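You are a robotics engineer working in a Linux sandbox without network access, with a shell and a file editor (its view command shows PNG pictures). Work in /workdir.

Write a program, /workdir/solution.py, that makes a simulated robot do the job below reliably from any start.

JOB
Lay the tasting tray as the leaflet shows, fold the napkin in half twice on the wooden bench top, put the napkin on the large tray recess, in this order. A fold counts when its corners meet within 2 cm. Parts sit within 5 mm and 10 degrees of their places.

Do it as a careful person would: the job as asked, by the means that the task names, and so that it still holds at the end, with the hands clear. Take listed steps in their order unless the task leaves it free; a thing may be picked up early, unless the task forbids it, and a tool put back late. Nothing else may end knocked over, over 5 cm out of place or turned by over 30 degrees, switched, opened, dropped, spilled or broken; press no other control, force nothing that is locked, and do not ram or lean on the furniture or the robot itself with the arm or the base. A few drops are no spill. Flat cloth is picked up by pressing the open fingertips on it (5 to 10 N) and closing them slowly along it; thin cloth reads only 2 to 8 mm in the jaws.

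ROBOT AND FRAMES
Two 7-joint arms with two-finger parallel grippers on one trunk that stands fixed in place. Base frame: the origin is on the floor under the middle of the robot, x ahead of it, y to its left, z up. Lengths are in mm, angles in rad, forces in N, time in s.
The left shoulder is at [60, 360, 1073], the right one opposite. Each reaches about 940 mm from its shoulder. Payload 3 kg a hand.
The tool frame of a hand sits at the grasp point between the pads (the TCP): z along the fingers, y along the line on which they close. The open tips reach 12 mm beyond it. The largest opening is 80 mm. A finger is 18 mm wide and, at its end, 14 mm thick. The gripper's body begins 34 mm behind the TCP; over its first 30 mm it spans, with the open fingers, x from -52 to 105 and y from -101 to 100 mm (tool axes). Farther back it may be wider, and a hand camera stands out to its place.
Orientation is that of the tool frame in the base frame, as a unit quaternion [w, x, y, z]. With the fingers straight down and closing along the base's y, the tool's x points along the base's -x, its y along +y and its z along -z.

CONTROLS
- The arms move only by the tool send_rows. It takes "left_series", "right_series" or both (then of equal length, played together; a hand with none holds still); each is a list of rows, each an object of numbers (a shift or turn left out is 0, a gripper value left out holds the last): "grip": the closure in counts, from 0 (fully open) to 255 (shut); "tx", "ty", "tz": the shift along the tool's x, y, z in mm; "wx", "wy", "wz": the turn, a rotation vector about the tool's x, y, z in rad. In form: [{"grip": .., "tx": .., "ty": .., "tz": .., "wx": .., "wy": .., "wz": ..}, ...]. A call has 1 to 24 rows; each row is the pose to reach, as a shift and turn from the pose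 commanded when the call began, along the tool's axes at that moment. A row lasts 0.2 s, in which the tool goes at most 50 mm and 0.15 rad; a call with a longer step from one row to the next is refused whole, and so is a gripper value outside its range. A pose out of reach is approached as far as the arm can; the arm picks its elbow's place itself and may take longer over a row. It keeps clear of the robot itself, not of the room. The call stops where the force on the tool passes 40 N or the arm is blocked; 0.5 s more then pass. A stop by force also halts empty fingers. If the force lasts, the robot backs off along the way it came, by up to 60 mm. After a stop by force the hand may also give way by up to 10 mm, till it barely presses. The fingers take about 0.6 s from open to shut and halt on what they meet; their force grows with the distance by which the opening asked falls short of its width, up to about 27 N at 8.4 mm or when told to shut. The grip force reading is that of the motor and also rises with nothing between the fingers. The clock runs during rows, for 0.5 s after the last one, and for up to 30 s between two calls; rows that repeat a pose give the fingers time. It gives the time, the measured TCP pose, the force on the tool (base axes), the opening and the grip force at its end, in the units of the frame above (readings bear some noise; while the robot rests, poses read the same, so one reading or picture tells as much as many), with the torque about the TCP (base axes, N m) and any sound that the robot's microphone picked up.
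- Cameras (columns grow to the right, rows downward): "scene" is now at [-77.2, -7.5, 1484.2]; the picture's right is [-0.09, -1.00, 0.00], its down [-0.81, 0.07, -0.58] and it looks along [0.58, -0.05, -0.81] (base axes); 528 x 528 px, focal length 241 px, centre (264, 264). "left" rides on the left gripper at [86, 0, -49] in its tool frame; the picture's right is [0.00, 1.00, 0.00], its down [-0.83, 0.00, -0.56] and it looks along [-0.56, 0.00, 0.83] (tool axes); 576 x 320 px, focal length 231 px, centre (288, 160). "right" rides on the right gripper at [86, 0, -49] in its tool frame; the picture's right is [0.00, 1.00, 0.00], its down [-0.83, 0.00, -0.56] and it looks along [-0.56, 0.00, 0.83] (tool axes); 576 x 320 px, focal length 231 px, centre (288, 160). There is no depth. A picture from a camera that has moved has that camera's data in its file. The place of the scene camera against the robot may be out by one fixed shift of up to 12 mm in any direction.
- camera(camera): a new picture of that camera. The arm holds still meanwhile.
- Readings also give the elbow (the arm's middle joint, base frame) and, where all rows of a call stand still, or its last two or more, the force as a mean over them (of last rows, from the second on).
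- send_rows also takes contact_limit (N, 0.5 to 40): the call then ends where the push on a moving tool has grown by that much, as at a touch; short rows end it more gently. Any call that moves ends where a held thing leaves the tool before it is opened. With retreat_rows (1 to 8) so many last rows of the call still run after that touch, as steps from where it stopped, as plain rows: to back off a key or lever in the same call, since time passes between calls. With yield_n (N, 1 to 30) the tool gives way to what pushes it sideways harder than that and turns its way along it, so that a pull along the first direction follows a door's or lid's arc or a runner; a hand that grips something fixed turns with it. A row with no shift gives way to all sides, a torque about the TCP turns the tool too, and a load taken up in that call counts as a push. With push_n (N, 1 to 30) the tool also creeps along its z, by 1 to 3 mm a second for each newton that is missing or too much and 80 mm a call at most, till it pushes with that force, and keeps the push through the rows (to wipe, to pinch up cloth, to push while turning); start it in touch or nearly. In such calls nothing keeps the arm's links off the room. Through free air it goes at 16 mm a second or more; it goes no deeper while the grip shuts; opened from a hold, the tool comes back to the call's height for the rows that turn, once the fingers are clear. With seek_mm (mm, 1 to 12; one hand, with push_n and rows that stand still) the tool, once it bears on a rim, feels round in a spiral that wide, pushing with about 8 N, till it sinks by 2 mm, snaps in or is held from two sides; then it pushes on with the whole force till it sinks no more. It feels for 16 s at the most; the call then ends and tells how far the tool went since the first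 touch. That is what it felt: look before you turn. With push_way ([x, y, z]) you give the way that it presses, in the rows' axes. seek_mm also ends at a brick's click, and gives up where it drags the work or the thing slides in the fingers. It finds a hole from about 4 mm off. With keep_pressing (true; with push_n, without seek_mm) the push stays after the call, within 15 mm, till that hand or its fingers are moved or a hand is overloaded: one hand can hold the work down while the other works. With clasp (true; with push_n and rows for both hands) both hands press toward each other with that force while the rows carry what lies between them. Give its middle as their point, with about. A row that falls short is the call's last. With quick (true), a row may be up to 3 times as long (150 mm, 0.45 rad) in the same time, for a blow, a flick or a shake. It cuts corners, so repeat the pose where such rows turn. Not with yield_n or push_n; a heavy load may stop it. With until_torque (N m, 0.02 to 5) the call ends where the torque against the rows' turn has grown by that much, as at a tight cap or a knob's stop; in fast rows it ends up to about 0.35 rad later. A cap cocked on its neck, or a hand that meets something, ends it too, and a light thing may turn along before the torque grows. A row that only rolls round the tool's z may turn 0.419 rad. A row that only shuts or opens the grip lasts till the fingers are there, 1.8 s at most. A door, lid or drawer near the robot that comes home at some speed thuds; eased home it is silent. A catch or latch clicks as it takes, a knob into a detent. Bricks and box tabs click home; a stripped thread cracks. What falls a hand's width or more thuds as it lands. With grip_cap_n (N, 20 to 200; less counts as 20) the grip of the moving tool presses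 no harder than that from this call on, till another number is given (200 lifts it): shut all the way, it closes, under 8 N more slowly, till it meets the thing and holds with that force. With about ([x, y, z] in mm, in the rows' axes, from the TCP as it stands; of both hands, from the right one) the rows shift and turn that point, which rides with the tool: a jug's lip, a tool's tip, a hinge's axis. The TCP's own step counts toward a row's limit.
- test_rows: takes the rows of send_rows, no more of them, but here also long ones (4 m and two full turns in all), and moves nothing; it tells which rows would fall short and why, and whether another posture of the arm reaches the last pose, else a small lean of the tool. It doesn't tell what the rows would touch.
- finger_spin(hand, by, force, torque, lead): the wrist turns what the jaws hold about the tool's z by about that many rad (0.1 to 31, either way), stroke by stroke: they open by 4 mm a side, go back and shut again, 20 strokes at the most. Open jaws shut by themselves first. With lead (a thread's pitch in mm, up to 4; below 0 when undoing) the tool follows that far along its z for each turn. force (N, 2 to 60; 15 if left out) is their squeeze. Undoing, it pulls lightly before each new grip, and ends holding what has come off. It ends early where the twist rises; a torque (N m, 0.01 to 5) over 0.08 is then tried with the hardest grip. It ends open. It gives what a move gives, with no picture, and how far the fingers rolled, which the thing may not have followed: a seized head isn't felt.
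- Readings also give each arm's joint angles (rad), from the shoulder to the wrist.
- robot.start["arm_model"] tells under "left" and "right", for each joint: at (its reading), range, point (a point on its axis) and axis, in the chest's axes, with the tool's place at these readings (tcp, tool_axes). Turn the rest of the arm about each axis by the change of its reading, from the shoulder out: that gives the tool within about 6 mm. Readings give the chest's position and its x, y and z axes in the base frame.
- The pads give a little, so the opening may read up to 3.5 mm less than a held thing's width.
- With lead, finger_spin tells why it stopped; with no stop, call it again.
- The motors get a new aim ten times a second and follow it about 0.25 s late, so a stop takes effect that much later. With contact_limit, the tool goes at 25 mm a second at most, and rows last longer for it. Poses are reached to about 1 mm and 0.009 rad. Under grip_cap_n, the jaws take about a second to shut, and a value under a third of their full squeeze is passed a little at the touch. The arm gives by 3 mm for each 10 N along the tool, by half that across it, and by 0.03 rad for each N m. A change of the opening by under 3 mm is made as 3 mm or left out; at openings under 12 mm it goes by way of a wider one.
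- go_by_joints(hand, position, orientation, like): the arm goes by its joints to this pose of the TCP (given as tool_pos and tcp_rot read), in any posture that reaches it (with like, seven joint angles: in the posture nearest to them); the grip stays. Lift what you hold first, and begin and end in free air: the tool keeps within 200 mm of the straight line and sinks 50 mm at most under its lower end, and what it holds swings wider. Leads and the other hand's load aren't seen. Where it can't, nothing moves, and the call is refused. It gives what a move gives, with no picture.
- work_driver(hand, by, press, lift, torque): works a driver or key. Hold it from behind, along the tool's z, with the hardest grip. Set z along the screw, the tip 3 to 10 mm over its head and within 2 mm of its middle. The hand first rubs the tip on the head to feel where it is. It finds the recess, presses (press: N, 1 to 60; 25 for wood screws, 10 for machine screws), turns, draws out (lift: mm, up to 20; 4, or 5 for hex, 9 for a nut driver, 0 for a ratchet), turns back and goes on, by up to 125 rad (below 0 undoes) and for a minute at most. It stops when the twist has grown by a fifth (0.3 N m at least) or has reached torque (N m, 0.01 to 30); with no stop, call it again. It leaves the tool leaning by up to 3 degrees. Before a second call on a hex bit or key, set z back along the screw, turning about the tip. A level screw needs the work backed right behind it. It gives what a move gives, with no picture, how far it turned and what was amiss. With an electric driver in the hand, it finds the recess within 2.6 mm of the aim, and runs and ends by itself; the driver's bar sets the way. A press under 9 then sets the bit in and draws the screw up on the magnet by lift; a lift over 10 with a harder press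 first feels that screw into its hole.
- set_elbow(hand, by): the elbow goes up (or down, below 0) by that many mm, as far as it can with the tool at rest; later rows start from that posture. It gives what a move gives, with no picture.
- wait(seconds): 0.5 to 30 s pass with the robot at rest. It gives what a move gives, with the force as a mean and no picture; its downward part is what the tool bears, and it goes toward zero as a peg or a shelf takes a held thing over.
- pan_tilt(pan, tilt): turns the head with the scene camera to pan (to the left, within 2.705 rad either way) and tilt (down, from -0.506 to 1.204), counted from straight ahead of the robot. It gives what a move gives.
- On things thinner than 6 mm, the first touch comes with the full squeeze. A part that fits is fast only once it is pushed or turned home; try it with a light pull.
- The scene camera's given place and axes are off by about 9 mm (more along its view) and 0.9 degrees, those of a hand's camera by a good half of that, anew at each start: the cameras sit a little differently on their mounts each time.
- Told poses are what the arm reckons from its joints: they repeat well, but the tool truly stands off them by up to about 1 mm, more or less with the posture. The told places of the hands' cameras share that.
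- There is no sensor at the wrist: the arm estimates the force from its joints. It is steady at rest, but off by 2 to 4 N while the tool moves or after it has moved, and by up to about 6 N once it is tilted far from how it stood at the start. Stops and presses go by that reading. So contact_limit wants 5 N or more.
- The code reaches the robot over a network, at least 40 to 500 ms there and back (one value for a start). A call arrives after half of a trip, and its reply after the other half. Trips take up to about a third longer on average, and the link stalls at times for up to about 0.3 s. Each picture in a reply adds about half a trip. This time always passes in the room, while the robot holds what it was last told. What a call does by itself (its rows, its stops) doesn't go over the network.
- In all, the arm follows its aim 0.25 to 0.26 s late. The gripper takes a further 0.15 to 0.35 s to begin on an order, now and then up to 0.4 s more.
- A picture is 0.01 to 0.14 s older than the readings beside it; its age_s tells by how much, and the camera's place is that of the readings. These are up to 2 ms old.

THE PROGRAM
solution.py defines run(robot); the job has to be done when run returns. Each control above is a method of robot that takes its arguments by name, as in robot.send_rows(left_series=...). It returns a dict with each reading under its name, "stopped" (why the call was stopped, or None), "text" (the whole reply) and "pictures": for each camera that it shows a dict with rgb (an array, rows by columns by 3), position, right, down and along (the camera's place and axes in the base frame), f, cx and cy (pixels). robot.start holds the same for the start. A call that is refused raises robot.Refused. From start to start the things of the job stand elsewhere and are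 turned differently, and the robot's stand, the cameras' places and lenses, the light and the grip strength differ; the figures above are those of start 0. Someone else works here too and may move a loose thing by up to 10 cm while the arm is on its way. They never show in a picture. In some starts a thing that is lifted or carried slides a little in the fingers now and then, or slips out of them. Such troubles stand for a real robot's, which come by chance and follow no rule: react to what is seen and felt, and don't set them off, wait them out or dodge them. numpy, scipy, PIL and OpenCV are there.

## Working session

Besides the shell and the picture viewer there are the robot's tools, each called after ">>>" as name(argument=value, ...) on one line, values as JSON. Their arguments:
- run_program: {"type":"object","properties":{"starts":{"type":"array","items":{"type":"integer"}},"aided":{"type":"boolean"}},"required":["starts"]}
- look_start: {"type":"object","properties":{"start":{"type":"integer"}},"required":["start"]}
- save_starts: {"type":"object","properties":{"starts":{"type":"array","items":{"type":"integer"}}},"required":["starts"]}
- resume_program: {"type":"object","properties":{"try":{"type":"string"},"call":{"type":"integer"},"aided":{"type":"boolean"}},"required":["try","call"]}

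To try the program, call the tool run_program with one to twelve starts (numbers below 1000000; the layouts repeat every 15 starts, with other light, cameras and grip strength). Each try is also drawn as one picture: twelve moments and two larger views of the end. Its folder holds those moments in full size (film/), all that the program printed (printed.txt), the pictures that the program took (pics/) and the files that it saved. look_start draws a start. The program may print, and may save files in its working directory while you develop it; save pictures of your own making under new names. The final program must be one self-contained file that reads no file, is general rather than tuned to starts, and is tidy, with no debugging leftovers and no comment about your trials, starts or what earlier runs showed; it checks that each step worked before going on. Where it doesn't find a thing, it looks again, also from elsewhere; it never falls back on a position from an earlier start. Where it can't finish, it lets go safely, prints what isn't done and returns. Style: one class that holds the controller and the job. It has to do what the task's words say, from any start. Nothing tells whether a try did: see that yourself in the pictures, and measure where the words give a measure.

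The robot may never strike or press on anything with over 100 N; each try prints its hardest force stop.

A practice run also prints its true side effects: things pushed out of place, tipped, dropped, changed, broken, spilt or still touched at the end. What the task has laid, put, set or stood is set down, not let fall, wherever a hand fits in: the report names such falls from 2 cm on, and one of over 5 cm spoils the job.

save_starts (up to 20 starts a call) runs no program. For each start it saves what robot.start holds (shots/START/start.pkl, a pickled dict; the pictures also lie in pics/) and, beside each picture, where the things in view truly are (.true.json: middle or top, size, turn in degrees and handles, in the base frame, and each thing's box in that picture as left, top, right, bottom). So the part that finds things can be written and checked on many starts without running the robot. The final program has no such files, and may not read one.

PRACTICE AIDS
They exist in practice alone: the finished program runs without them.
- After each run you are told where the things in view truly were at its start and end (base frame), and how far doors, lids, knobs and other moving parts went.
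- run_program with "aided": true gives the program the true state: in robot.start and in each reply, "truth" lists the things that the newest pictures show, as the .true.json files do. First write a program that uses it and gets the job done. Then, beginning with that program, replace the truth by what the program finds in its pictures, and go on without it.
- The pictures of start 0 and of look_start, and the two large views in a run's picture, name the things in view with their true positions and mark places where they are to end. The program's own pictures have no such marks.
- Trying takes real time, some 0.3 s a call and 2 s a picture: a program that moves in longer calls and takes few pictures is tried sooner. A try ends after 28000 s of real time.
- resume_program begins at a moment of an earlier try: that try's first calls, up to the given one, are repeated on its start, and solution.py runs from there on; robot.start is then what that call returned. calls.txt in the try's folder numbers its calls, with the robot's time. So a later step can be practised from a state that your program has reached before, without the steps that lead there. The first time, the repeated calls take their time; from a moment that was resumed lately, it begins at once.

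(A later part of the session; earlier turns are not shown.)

```bash
cd /workdir/dev; ls; wc -l p[0-9]_*.py; cat nl.sh; ls /workdir; ls /workdir/tries 2>/dev/null | tail -20
```

```text
base0.py
build.py
cal.pkl
cv.py
data.py
dd.py
e_1.py
e_2.py
e_3.py
e_4.py
e_5.py
e_6.py
e_7.py
e_8.py
e_9.py
e_cloth.py
e_collect.py
e_f2.py
e_k2.py
e_lay.py
e_log.py
e_m.py
e_q.py
e_u.py
e_ul.py
e_v.py
ed.py
f2v.py
fake.py
hg.py
hh.py
hl.py
hs.py
lg.sh
lr.py
lv.py
mr.py
mv.py
nl.sh
ns.py
old2_p6.txt
old2_p7.txt
old3_p6.txt
old3_p7.txt
old4_p6.txt
old4_p7.txt
old5_p6.txt
old5_p7.txt
old6_wipe.txt
old7_p6.txt
old7_p7.txt
old_p6.txt
old_p7.txt
p0_head.py
p1_motion.py
p2_vision.py
p3_tray.py
p4_parts.py
p5_lay.py
p6_cloth.py
p7_fold.py
pv.py
rb.py
rs.py
rv.py
seq.py
show.py
sv.py
t_brink.py
t_card.py
t_choc.py
t_col.py
t_cor.py
t_h.py
t_heap.py
t_hold.py
t_hold2.py
t_hold3.py
t_ik.py
t_lane.py
t_like.py
t_pad.py
t_parts.py
t_r.py
t_route.py
t_shape.py
t_track.py
t_tray.py
t_tray2.py
t_twist.py
tl.py
tv.py
z.py
zz.py
    40 p0_head.py
   218 p1_motion.py
    98 p2_vision.py
   114 p3_tray.py
   286 p4_parts.py
   592 p5_lay.py
   283 p6_cloth.py
   381 p7_fold.py
  2012 total
# nl.sh RUNPREFIX [regex]: the napkin part of the logs, short
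for d in $(ls -d /workdir/runs/$1* | sort -V); do echo "== $(basename $d)"; if grep -q LAID $d/log.txt; then sed -n '/LAID/,$p' $d/log.txt; else grep -q inspect $d/log.txt && tail -2 $d/log.txt || cat $d/log.txt; fi | grep -E "${2:-pinch |hangs|NOTE|MARK|Trouble|Error|SHORT|STOP}" | grep -v "shot.*pinch" | grep -v "^  *raise" | sed 's/, /,/g; s/  */ /g; s/\[ /[/g; s/array//g' | cut -c1-${3:-120}; done
dev
pics
runs
shots
solution.py
start0
```

```bash
cd /workdir/dev; cat p0_head.py p1_motion.py
```

```text
"""Lays the tasting tray, spreads and folds the napkin, and puts it in the large recess.

Lengths are in mm and angles in degrees, in the robot's base frame unless said otherwise.
"""
import itertools
from types import SimpleNamespace as Record

import cv2
import numpy as np
from scipy import ndimage
from scipy.optimize import least_squares
from scipy.spatial import cKDTree
from scipy.spatial.transform import Rotation


class TastingJob:
    """The controller of both arms, what the cameras find, and the steps of the job."""

    class Trouble(Exception):
        """A step did not go as planned."""

    HANDS = ("left", "right")
    UP = np.array([0.0, 0.0, 1.0])
    CAMERA_IN_TOOL = np.array([86.0, 0.0, -49.0])
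    TIP = 12.0
    WRIST_SENSE = {"left": 1, "right": -1}
    EASY_POSTURE = np.array([0.0, 0.2, 0.0, 1.9, 0.0, 1.1, 0.0])

    def __init__(self, robot):
        self.robot = robot
        self.state = robot.start
        self.model = robot.start["arm_model"]
        self.mount = {hand: np.zeros(6) for hand in self.HANDS}
        self.wood = {}
        self.tray = None
        self.loose = {}
        self.laid = {}
        self.lane = None
        self.brink = None

    # ------------------------------------------------------------------ geometry

    @staticmethod
    def turn(axis, degrees):
        """The rotation matrix about an axis, given as a letter or a vector."""
        axis = np.eye(3)["xyz".index(axis)] if isinstance(axis, str) else np.asarray(axis, float)
        return cv2.Rodrigues(axis / np.linalg.norm(axis) * np.radians(degrees))[0]

    @classmethod
    def facing(cls, yaw=0.0, pitch=0.0, roll=0.0):
        """A tool orientation. At zero the fingers point down and the camera is on the robot's side;
        pitch swings the fingers away from the camera, roll swings them along the closing line."""
        return cls.turn("z", yaw) @ cls.turn("y", -pitch) @ cls.turn("x", roll) @ np.diag([-1.0, 1.0, -1.0])

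    @staticmethod
    def unit(vector):
        vector = np.asarray(vector, float)
        return vector / np.maximum(np.linalg.norm(vector, axis=-1, keepdims=True), 1e-9)

    @staticmethod
    def wrap(degrees, period=360.0):
        return (degrees + period / 2) % period - period / 2

    @staticmethod
    def heading(vector):
        return float(np.degrees(np.arctan2(vector[1], vector[0])))

    # ------------------------------------------------------------------ kinematics

    def forward(self, hand, angles):
        """The tool's pose at these joint angles, and a point and the axis of each joint."""
        arm = self.model[hand]
        rot, shift = np.eye(3), np.array(self.state["chest position"], float)
        points, axes = np.zeros((7, 3)), np.zeros((7, 3))
        for i in range(7):
            point, axis = np.array(arm["point"][i]), np.array(arm["axis"][i])
            points[i], axes[i] = rot @ point + shift, rot @ axis
            rot = rot @ cv2.Rodrigues(axis * (angles[i] - arm["at"][i]))[0]
            shift = points[i] - rot @ point
        return rot @ np.array(arm["tcp"]) + shift, rot @ np.array(arm["tool_axes"]).T, points, axes

    def posture(self, hand, place, rot, seed=None):
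        """Joint angles with the elbow up that reach a pose well inside the limits, or None."""
        low, high = np.array(self.model[hand]["range"]).T + np.array([[0.1], [-0.1]])
        low[3] = 0.62
        if seed is None:
            starts = [np.r_[self.EASY_POSTURE[:6], wrist] for wrist in np.linspace(low[6], high[6], 7)[1::2]]
            starts.sort(key=lambda q: -np.trace(self.forward(hand, q)[1].T @ rot))
        else:
            starts = [np.array(seed, float)]
        pull = np.array([0.0, 0.0, 1.0, 0.0, 0.5, 0.0, 0.0])
        for angles in starts[:2]:
            for step in range(60):
                here, frame, points, axes = self.forward(hand, angles)
                error = np.r_[(place - here) / 300, cv2.Rodrigues(rot @ frame.T)[0].ravel()]
                if step > 12 and np.linalg.norm(error) < 0.002:
                    return angles
                jacobian = np.r_[np.cross(axes, here - points).T / 300, axes.T]
                stuck = ((angles <= low) | (angles >= high)) & ((jacobian.T @ error > 0) == (angles >= high))
                jacobian[:, stuck] = 0
                inverse = jacobian.T @ np.linalg.inv(jacobian @ jacobian.T + 0.002 * np.eye(6))
                change = inverse @ error
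                if step < 12:
                    change -= 0.3 * (np.eye(7) - inverse @ jacobian) @ (pull * angles)
                angles = np.clip(angles + change * min(1.0, 0.5 / (np.abs(change).max() + 1e-9)), low, high)
        return None

    # ------------------------------------------------------------------ moving

    def pose(self, hand):
        w, x, y, z = self.state[hand + "_tcp_rot"]
        return np.array(self.state[hand + "_tool_pos"], float), Rotation.from_quat([x, y, z, w]).as_matrix()

    def gap(self, hand):
        return float(self.state[hand + "_finger_gap"])

    def joints(self, hand):
        return np.array(self.state[hand + "_joint angles"], float)

    def call(self, control, **arguments):
        """Runs a control, keeps its readings and tells whether it ran to its end."""
        self.state = getattr(self.robot, control)(**arguments)
        return not self.state["stopped"]

    @staticmethod
    def counts(gap):
        return float(np.clip(255 * (1 - gap / 80), 0, 255))

    def elbow_drift(self, hand):
        """Along straight moves the elbow drifts to the side, where it may meet the trunk."""
        angles = self.joints(hand)
        return abs(angles[2] * np.sin(angles[1]))

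    def follow(self, paths, step=38.0, swing=0.12, **options):
        """Takes one or both hands through lists of poses, in step with each other, and tells whether they
        got to the end. A pose is (place, orientation) or (place, orientation, finger gap)."""
        trail = {hand: [] for hand in paths}
        last = {hand: self.pose(hand) for hand in paths}
        for poses in zip(*paths.values()):
            legs = {hand: (np.asarray(pose[0], float) - last[hand][0],
                           Rotation.from_matrix(last[hand][1].T @ pose[1]).as_rotvec())
                    for hand, pose in zip(paths, poses)}
            count = 1 + int(max(max(np.linalg.norm(d) / step, np.linalg.norm(w) / swing) for d, w in legs.values()))
            for hand, pose in zip(paths, poses):
                (place, rot), (shift, spin) = last[hand], legs[hand]
                trail[hand] += [(place + shift * t, rot @ cv2.Rodrigues(spin * t)[0], *pose[2:])
                                for t in np.arange(1, count + 1) / count]
                last[hand] = (np.asarray(pose[0], float), pose[1])
        total = len(next(iter(trail.values())))
        for batch in np.array_split(np.arange(total), -(-total // 22)):
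            series = {}
            for hand in paths:
                if not options and self.elbow_drift(hand) > 0.35:
                    self.call("set_elbow", hand=hand, by=150)
                place, rot = self.pose(hand)
                rows = []
                for index in batch:
                    there, frame, *gap = trail[hand][index]
                    values = np.r_[rot.T @ (there - place), Rotation.from_matrix(rot.T @ frame).as_rotvec()]
                    rows.append(dict(zip(("tx", "ty", "tz", "wx", "wy", "wz"), values.tolist())))
                    if gap:
                        rows[-1]["grip"] = self.counts(gap[0])
                series[hand + "_series"] = rows
            if not self.call("send_rows", **series, **options):
                return False
            for hand in paths:
                (place, rot), (there, frame, *_) = self.pose(hand), trail[hand][batch[-1]]
                if np.linalg.norm(there - place) > 10 or Rotation.from_matrix(rot.T @ frame).magnitude() > 0.1:
                    return False
        return True

    def line(self, hand, place, rot=None, **options):
        """A straight move; tells whether it ran to its end."""
        return self.follow({hand: [(place, self.pose(hand)[1] if rot is None else rot)]}, **options)

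    def settle(self, hand, place, rot, within=0.5):
        """Takes out what is left of the error after a move."""
        for _ in range(3):
            here, frame = self.pose(hand)
            if np.linalg.norm(place - here) < within and Rotation.from_matrix(frame.T @ rot).magnitude() < 0.007:
                return
            self.line(hand, place, rot, step=10)

    def set_gap(self, hand, gap, rows=1, **options):
        gaps = np.linspace(self.gap(hand), gap, rows + 1)[1:]
        return self.call("send_rows", **{hand + "_series": [{"grip": self.counts(g)} for g in gaps]}, **options)

    def jump(self, hand, place, rot, seed=None):
        """A move by the joints through free air, into the posture with the elbow up."""
        place = np.asarray(place, float)
        angles = self.posture(hand, place, rot, seed)
        if angles is None:
            return False
        x, y, z, w = Rotation.from_matrix(rot).as_quat().tolist()
        try:
            return self.call("go_by_joints", hand=hand, position=place.tolist(), orientation=[w, x, y, z],
                             like=angles.tolist())
        except self.robot.Refused:
            return False

    def hand_boxes(self, gap):
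        """The fingers, body and camera as boxes (low corner, high corner) in the tool's frame."""
        boxes = [((-52, -101, -140), (45, 101, -34)), ((0, -32, -140), (106, 32, -34))]
        for top, end, thick in ((-6, self.TIP, 14), (-12, -6, 18), (-18, -12, 22), (-34, -18, 30)):
            boxes += [((-10, gap / 2, top), (10, gap / 2 + thick, end)), ((-10, -gap / 2 - thick, top), (10, -gap / 2, end))]
        return np.array(boxes, float)

    def hand_depth(self, rot, gap=80.0, boxes=slice(None)):
        """How far the lowest point of the hand lies below the TCP."""
        low, high = np.moveaxis(self.hand_boxes(gap)[boxes], 1, 0)
        return float(np.maximum(-low * rot[2], -high * rot[2]).sum(1).max())

    def clearance(self, place, rot, gap, points):
        """The least distance from the hand to any of the points; below zero where one is inside it."""
        if len(points) == 0:
            return np.inf
        low, high = np.moveaxis(self.hand_boxes(gap), 1, 0)
        local = ((points - place) @ rot)[:, None]
        outside = np.maximum(low - local, local - high)
        return float((np.linalg.norm(np.maximum(outside, 0), axis=-1) + np.minimum(outside.max(-1), 0)).min())

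    def crowds(self, hand, place, rot):
        """Whether a hand at this pose would come too close to the other one."""
        there, frame = self.pose("right" if hand == "left" else "left")
        points = np.array([point for low, high in self.hand_boxes(80)[:3]
                           for point in itertools.product(*np.linspace(low, high, 5).T)])
        return self.clearance(place, rot, 80, there + points @ frame.T) < 15

    def travel(self, hand, place, rot):
        """Takes an empty hand to a pose, passing above all that stands on the bench."""
        place = np.asarray(place, float)
        if self.posture(hand, place, rot) is None or self.crowds(hand, place, rot):
            return False
        here, frame = self.pose(hand)
        ceiling = (self.bench if self.tray is not None else place[2] - 300) + 85
        floor = ceiling + max(self.hand_depth(rot), self.hand_depth(frame))
        spin = self.posture(hand, place, rot, self.joints(hand))
        near = (spin is not None and np.linalg.norm(place - here) < 250 and self.elbow_drift(hand) < 0.3
                and np.abs(spin - self.joints(hand)).max() < 1.2)
        floor += 0 if near else 35
        above = [np.r_[point[:2], max(point[2], floor)] for point in (here, place)]
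        if near:
            return self.follow({hand: [(above[0], frame), (above[1], rot), (place, rot)]})
        if here[2] < floor - 1:
            self.line(hand, above[0], frame)
        if not self.jump(hand, above[1], rot):
            return False
        return above[1][2] < place[2] + 1 or self.line(hand, place, rot)

    def park(self, hand):
        """Takes a hand out of the other one's way."""
        home = np.array([430.0, 450.0 if hand == "left" else -450.0, 1030.0])
        if np.linalg.norm(self.pose(hand)[0] - home) > 20 and not self.travel(hand, home, self.facing()):
            self.follow({hand: [(np.r_[self.pose(hand)[0][:2], home[2]], self.pose(hand)[1]), (home, self.facing())]})

    def take_turn(self, hand):
        self.park("right" if hand == "left" else "left")
```

```bash
cd /workdir/dev; cat p6_cloth.py
```

```text
    # ------------------------------------------------------------------ seeing the napkin

    def napkin_outline(self, view, height=2.0):
        """The napkin's outline on the bench, counter-clockwise at every millimetre, and which of its points
        are truly its rim rather than the picture's; or None."""
        low = np.array([480.0, self.tray[1] - 100])
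        pixels = self.project(view, self.grid(low, low + [560, 900], 1.0, self.bench + height))
        seen = self.sample(view.clear, pixels) > 0.99
        cloth = (self.sample(self.likeness(view, "napkin"), pixels) > 0.5) & seen
        cloth = cv2.morphologyEx(cloth.astype(np.uint8), cv2.MORPH_OPEN, np.ones((3, 3), np.uint8))
        cloth = cv2.morphologyEx(cloth, cv2.MORPH_CLOSE, np.ones((5, 5), np.uint8))
        contours = cv2.findContours(cloth, cv2.RETR_EXTERNAL, cv2.CHAIN_APPROX_NONE)[0]
        contour = max(contours, key=cv2.contourArea, default=None)
        if contour is None or cv2.contourArea(contour) < 1500:
            return None
        cells = ndimage.gaussian_filter1d(contour[:, 0, ::-1].astype(float), 1.5, axis=0, mode="wrap")
        run = np.r_[0, np.cumsum(np.linalg.norm(np.diff(cells, axis=0), axis=1))]
        cells = np.stack([np.interp(np.arange(run[-1]), run, column) for column in cells.T], -1)
        inner = ndimage.binary_erosion(seen, iterations=4)
        return Record(points=low + cells, sure=inner[tuple(np.round(cells).astype(int).T)],
                      area=cv2.contourArea(contour))

    def corner_at(self, outline, index, legs=(10, 45)):
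        """The corner at an outline's point: its tip, the way into the cloth, its opening angle, and whether
        it is clean, that is square, sharp and in full view."""
        point = outline.points[index]
        sides = [np.take(outline.points, index + side * np.arange(*legs), 0, mode="wrap") for side in (-1, 1)]
        ways = self.unit([side[len(side) // 2:].mean(0) - side[:len(side) // 2].mean(0) for side in sides])
        opening = (self.heading(ways[0]) - self.heading(ways[1])) % 360
        inward = self.level(self.heading(ways[1]) + opening / 2)
        tip, blunt = point, np.inf
        if 40 < opening < 140:
            meeting = sides[0].mean(0) + ways[0] * np.linalg.solve(ways.T, sides[1].mean(0) - sides[0].mean(0))[0]
            blunt = np.linalg.norm(outline.points - meeting, axis=1).min()
            tip = meeting if blunt < 8 else point
        sure = bool(np.take(outline.sure, index + np.arange(-25, 26), mode="wrap").all())
        return Record(tip=tip, inward=inward, opening=opening, index=index, sure=sure, blunt=blunt,
                      clean=sure and blunt < 8 and 64 < opening < 116)

    def farthest_corner(self, outline, way):
        return self.corner_at(outline, int(np.argmax(outline.points @ np.asarray(way, float)[:2])))

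    def corners(self, outline):
        """All corners that stand out from an outline."""
        ahead, behind = (np.roll(outline.points, shift, 0) - outline.points for shift in (-22, 22))
        sharpness = np.where(ahead[:, 0] * behind[:, 1] > ahead[:, 1] * behind[:, 0],
                             np.linalg.norm(ahead + behind, axis=1), 0)
        peaks = (sharpness == ndimage.maximum_filter1d(sharpness, 35, mode="wrap")) & (sharpness > 16)
        return [self.corner_at(outline, int(index)) for index in np.flatnonzero(peaks)]

    def crookedness(self, outline, first, last):
        """How far a stretch of an outline strays from the straight line between its ends."""
        points = np.take(outline.points, np.arange(min(first, last), max(first, last) + 1), 0, mode="wrap")
        return float(np.abs((points - points[0]) @ self.level(self.heading(points[-1] - points[0]) + 90)).max())

    def rectangle(self, outline):
        """The rectangle round an outline: its middle, its short and long side, the heading of the long one,
        and the share of it that is cloth."""
        middle, sides, angle = cv2.minAreaRect(outline.points.astype(np.float32))
        return Record(middle=np.array(middle), short=min(sides), long=max(sides), fill=outline.area / np.prod(sides),
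                      yaw=angle + 90 * (sides[1] > sides[0]))

    def hanging_shape(self):
        """Points that the lower part of the napkin fills as it hangs from the left hand. The right hand looks at it
        from three sides, from so low that nothing on the bench is behind it."""
        top = self.pose("left")[0]
        axes = [np.arange(*span, 3.0) for span in (top[0] + [-135, 135], top[1] + [-135, 135], (self.bench + 125, top[2] - 110))]
        cells = np.stack(np.meshgrid(*axes, indexing="ij"), -1)
        votes = np.zeros(cells.shape[:3], int)
        self.set_gap("right", 80)
        for yaw in (112, 52, 82):
            view = self.look_at("right", self.over_bench(top, 220), 280, yaw, 70, (0, -8))
            if view is not None:
                pixels = self.project(view, cells)
                cloth = self.sample(cv2.dilate(self.likeness(view, "napkin"), np.ones((3, 3))), pixels) > 0.4
                votes += np.where(cloth, 1, -3) * (self.sample(view.clear, pixels) > 0.99)
        labels, count = ndimage.label(votes >= 2, np.ones((3, 3, 3)))
        sizes = np.bincount(labels.ravel())[1:]
        if not count or sizes.max() < 300:
            raise self.Trouble("the napkin is not seen to hang from the fingers")
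        return cells[labels == 1 + np.argmax(sizes)]

    # ------------------------------------------------------------------ handling cloth

    BODY_HEIGHT = 19.0
    PINCH_DEPTH = 18.0
    PINCH_GAP = 44.0
    ONE_LAYER = 2.7

    def level(self, yaw):
        return self.turn("z", yaw)[:2, 0]

    def over_bench(self, point, height):
        return np.r_[point[:2], self.bench + height]

    def reaching(self, hand, place, yaw, pitch=0.0):
        """A pose with the fingers down, leaning away from the shoulder as far as it takes to get there,
        and raised if the hand would then touch the bench or its body the tray."""
        place = np.array(place, float)
        outward = (place - self.forward(hand, self.joints(hand))[2][1]) * [1, 1, 0]
        for angle in (0, 8, -8, 16, 24, 32, 42, 50):
            rot = self.turn(np.cross(outward, self.UP), angle) @ self.facing(yaw, pitch)
            if self.posture(hand, place + 6 * self.unit(outward), rot) is not None:
                break
        depth = max(self.hand_depth(rot, 0.0) + 3, self.hand_depth(rot, 0.0, slice(2)) + self.BODY_HEIGHT)
        return np.r_[place[:2], max(place[2], self.bench + depth)], rot

    def pinching_pose(self, hand, point, yaws, gap, floor=0.0):
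        """A pose within reach that has both fingertips on the bench around a point, or None. It is the most upright
        one that closes most nearly the way of the first yaw."""
        for pitch, yaw in sorted(itertools.product((0, 7, -7, 14, -14, -22, -30, -35), yaws),
                                 key=lambda pair: abs(pair[0]) + abs(self.wrap(pair[1] - yaws[0], 180))):
            rot = self.facing(yaw, pitch)
            place = self.over_bench(point, floor + self.hand_depth(rot, gap, slice(2, None))) - rot[:, 2] * [8, 8, 0]
            if all(self.posture(hand, place + shift, rot) is not None for shift in ([3, 0, -6], [0, 0, 60])):
                return place, rot
        return None

    def has_cloth(self, hand):
        return 0.6 < self.gap(hand) < 16 and self.state[hand + "_grasp_force"] > 3

    def touch_down(self, poses):
        """Lowers hands to poses that have their fingertips on the bench, till they feel it."""
        if not self.follow({hand: [(place + 18 * self.UP, rot)] for hand, (place, rot) in poses.items()}, step=12):
            raise self.Trouble("a hand was stopped on its way to the napkin")
        self.follow({hand: [(place - 6 * self.UP, rot)] for hand, (place, rot) in poses.items()}, step=1.6, contact_limit=6)

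    def bear_on(self, gap, floor=0.0, **aims):
        """Sets open fingertips on the cloth. A hand's aim is a point and the yaws that it may take."""
        poses = {hand: self.pinching_pose(hand, *aim, gap, floor) for hand, aim in aims.items()}
        if None in poses.values():
            raise self.Trouble("the napkin is out of reach")
        for hand, (place, rot) in poses.items():
            self.set_gap(hand, gap)
            if not self.travel(hand, place + 50 * self.UP, rot):
                raise self.Trouble("a hand was stopped on its way to the napkin")
        self.touch_down(poses)

    def rise(self, *hands):
        self.follow({hand: [(self.pose(hand)[0] + 50 * self.UP, self.pose(hand)[1])] for hand in hands}, step=12)

    def pinch(self, gap=PINCH_GAP, **aims):
        """Presses open fingertips on the cloth, closes them slowly and tells whether they all hold it."""
        self.bear_on(gap, **aims)
        rows = [{}] * 2 + [{"grip": self.counts(g)} for g in np.linspace(gap, 0, int(gap / 6) + 1)]
        self.call("send_rows", **{hand + "_series": rows for hand in aims}, push_n=7)
        missed = [hand for hand in aims if not self.has_cloth(hand)]
        if missed:
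            self.release(*missed)
        return not missed

    def unpinch(self, hand, gap, floor):
        """Opens the fingers slowly while they press on what is below, which smooths out the ridge that they held."""
        place, rot = self.pose(hand)
        self.touch_down({hand: (self.over_bench(place, floor + self.hand_depth(rot, 2.0, slice(2, None))), rot)})
        rows = [{}] * 3 + [{"grip": self.counts(g)} for g in np.linspace(8, gap, 8)] + [{}] * 2
        self.call("send_rows", **{hand + "_series": rows}, push_n=6)
        self.rise(hand)

    def shove(self, hand, point, yaw, goal, turn, floor=0.0):
        """Slides the napkin as a whole under two fingertips, so that a point of it gets to a goal, and turns it."""
        self.bear_on(80, floor, **{hand: (point, (yaw,))})
        (place, rot), middle = self.pose(hand), np.r_[point, 0]
        path = [(middle + share * np.r_[goal - point, 0] + spin @ (place - middle), spin @ rot)
                for share in np.linspace(0, 1, 2 + int(abs(turn) / 30))[1:] for spin in [self.turn("z", share * turn)]]
        done = self.follow({hand: path}, step=8, swing=0.05, push_n=5)
        self.rise(hand)
        if not done:
            raise self.Trouble("the hand that slid the napkin was stopped")

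    def aim_at(self, corner, turns, deeper=0.0):
        """The aim for a pinch whose ridge runs from a point of the outline into the cloth."""
        return corner.tip + (self.PINCH_DEPTH + deeper) * corner.inward, self.heading(corner.inward) + np.array(turns)

    def release(self, *hands, gap=30.0):
        self.call("send_rows", **{hand + "_series": [{"grip": self.counts(max(g, self.gap(hand)))}
                                                     for g in np.linspace(10, gap, 4)] for hand in hands})
        self.rise(*hands)

    def yaw_of(self, hand):
        """The hand's yaw, counted on through the range that its wrist turns through."""
        (place, rot), angles = self.pose(hand), self.joints(hand)
        rough = self.heading(place - self.forward(hand, angles)[2][1]) + np.degrees(angles[6]) * self.WRIST_SENSE[hand]
        return rough + self.wrap(self.heading(rot[:, 1]) - 90 - rough)

    def catch_tip(self):
        """The right hand takes the lowest tip of the napkin that hangs from the left one."""
        for bite in (12, 18, 25):
            shape = self.hanging_shape()
            above = shape[:, 2].min() - self.bench - 215
            if above > 35:
                self.line("left", self.pose("left")[0] - above * self.UP, step=12)
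                self.call("wait", seconds=1.0)
                shape = self.hanging_shape()
            lowest = shape[shape[:, 2] < shape[:, 2].min() + 4]
            lowest = lowest[np.argmin(np.linalg.norm(lowest - lowest.mean(0), axis=1))]
            near = shape[(np.abs(shape[:, 2] - lowest[2] - bite) < 7) & (np.linalg.norm(shape - lowest, axis=1) < bite + 22)]
            point = np.r_[near[:, :2].mean(0), lowest[2] + bite]
            above = shape[(shape[:, 2] > point[2]) & (shape[:, 2] < point[2] + 70)][::3]
            poses = [(point + 3 * rot[:, 2], rot) for rot in (self.facing(yaw, 100) for yaw in (70, 85, 55, 100, 40))]
            poses.sort(key=lambda pose: -min(self.clearance(*pose, 80, above), 8) // 4)
            place, rot = next((pose for pose in poses if self.posture("right", *pose) is not None), poses[0])
            dip = min(35, place[2] - self.bench - self.hand_depth(rot) - 8) * self.UP
            way = [(place - 130 * rot[:, 2] * [1, 1, 0] - dip, rot), (place - 15 * rot[:, 2] * [1, 1, 0] - dip, rot)]
            if self.follow({"right": way}, step=25) and self.line("right", place, rot, step=8):
                self.set_gap("right", 0, rows=6)
                if self.has_cloth("right"):
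                    return
                self.set_gap("right", 80)
            self.follow({"right": way[::-1]}, step=25)
        raise self.Trouble("the hanging tip of the napkin was not caught")

    def span(self):
        return float(np.linalg.norm(self.pose("left")[0] - self.pose("right")[0]))

    def stretch(self, most):
        """Takes the left hand away from the right one till the napkin is taut, eases it, and returns the span."""
        (left, rot), right = self.pose("left"), self.pose("right")[0]
        way = self.unit(left - right)
        self.line("left", right + most * way, rot, step=4, contact_limit=6)
        self.line("left", self.pose("left")[0] - 10 * way, rot, step=10)
        return self.span()

    def lead(self, step=18.0, **paths):
        """Takes hands that hold cloth through stations (point, height, yaw and, if wanted, pitch),
        and sees that they still hold it."""
        done = self.follow({hand: [self.reaching(hand, self.over_bench(point, height), *turns)
                                   for point, height, *turns in path] for hand, path in paths.items()}, step=step)
        if not all(self.has_cloth(hand) for hand in paths):
            raise self.Trouble("the napkin slipped out of the fingers")
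        if not done:
            raise self.Trouble("a hand that held the napkin was stopped")

    def lead_pair(self, stations, heading, span, stances=((45, 0), (45, 0)), step=18.0):
        """Takes both hands abreast through stations (middle, height). On the way to the first one they swing round
        to this heading and span, and each to its stance: how far it is turned inward, and its pitch."""
        (left, left_rot), (right, right_rot) = (self.pose(hand) for hand in self.HANDS)
        last = np.r_[(left + right)[:2] / 2, np.linalg.norm((left - right)[:2]), left[2] - self.bench, right[2] - self.bench,
                     self.wrap(self.heading(left - right) - 90), self.yaw_of("left"), self.yaw_of("right"),
                     [self.heading(-rot[2, ::-2]) for rot in (left_rot, right_rot)]]
        (left_splay, left_pitch), (right_splay, right_pitch) = stances
        paths = {hand: [] for hand in self.HANDS}
        for middle, height in stations:
            goal = np.r_[middle, span, height, height, heading, heading - left_splay, heading + right_splay,
                         left_pitch, right_pitch]
            for values in np.linspace(last, goal, 2 + int(np.abs(goal - last)[5:].max() / 20))[1:]:
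                for index, hand in enumerate(self.HANDS):
                    point = values[:2] + (0.5 - index) * values[2] * self.level(values[5] + 90)
                    paths[hand].append((point, *values[[3 + index, 6 + index, 8 + index]]))
            last = goal
        self.lead(step, **paths)

    def lift_clear(self, *hands, height=60.0):
        """Takes hands that have pinched cloth straight up from the bench."""
        places = {hand: self.pose(hand)[0] for hand in hands}
        self.follow({hand: [(self.over_bench(place, max(height, place[2] - self.bench)), self.pose(hand)[1])]
                     for hand, place in places.items()}, step=12)

    def see_corner(self, near):
        """The right hand's close look at the corner that points towards the robot."""
        self.set_gap("right", 80)
        for _ in range(2):
            view = self.look_at("right", self.over_bench(near, 0), 230, 0, -15, (0, 10, 20, 30, 40))
            outline = view and self.napkin_outline(view)
            if not outline:
                break
            corner = self.farthest_corner(outline, [-1, 0])
            if corner.sure:
                return corner
            near = corner.tip
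        raise self.Trouble("the napkin's corner is not where it was laid")

    def take_corner(self, near):
        """The right hand pinches the corner that is expected at a place, and only its upper layer."""
        for deeper in (2, 6, 6):
            corner = self.see_corner(near)
            near = corner.tip
            if self.pinch(right=self.aim_at(corner, (0, 20), deeper)):
                if self.gap("right") <= self.ONE_LAYER:
                    return
                self.unpinch("right", self.PINCH_GAP, 0.0)
        raise self.Trouble("no single corner was caught")
```

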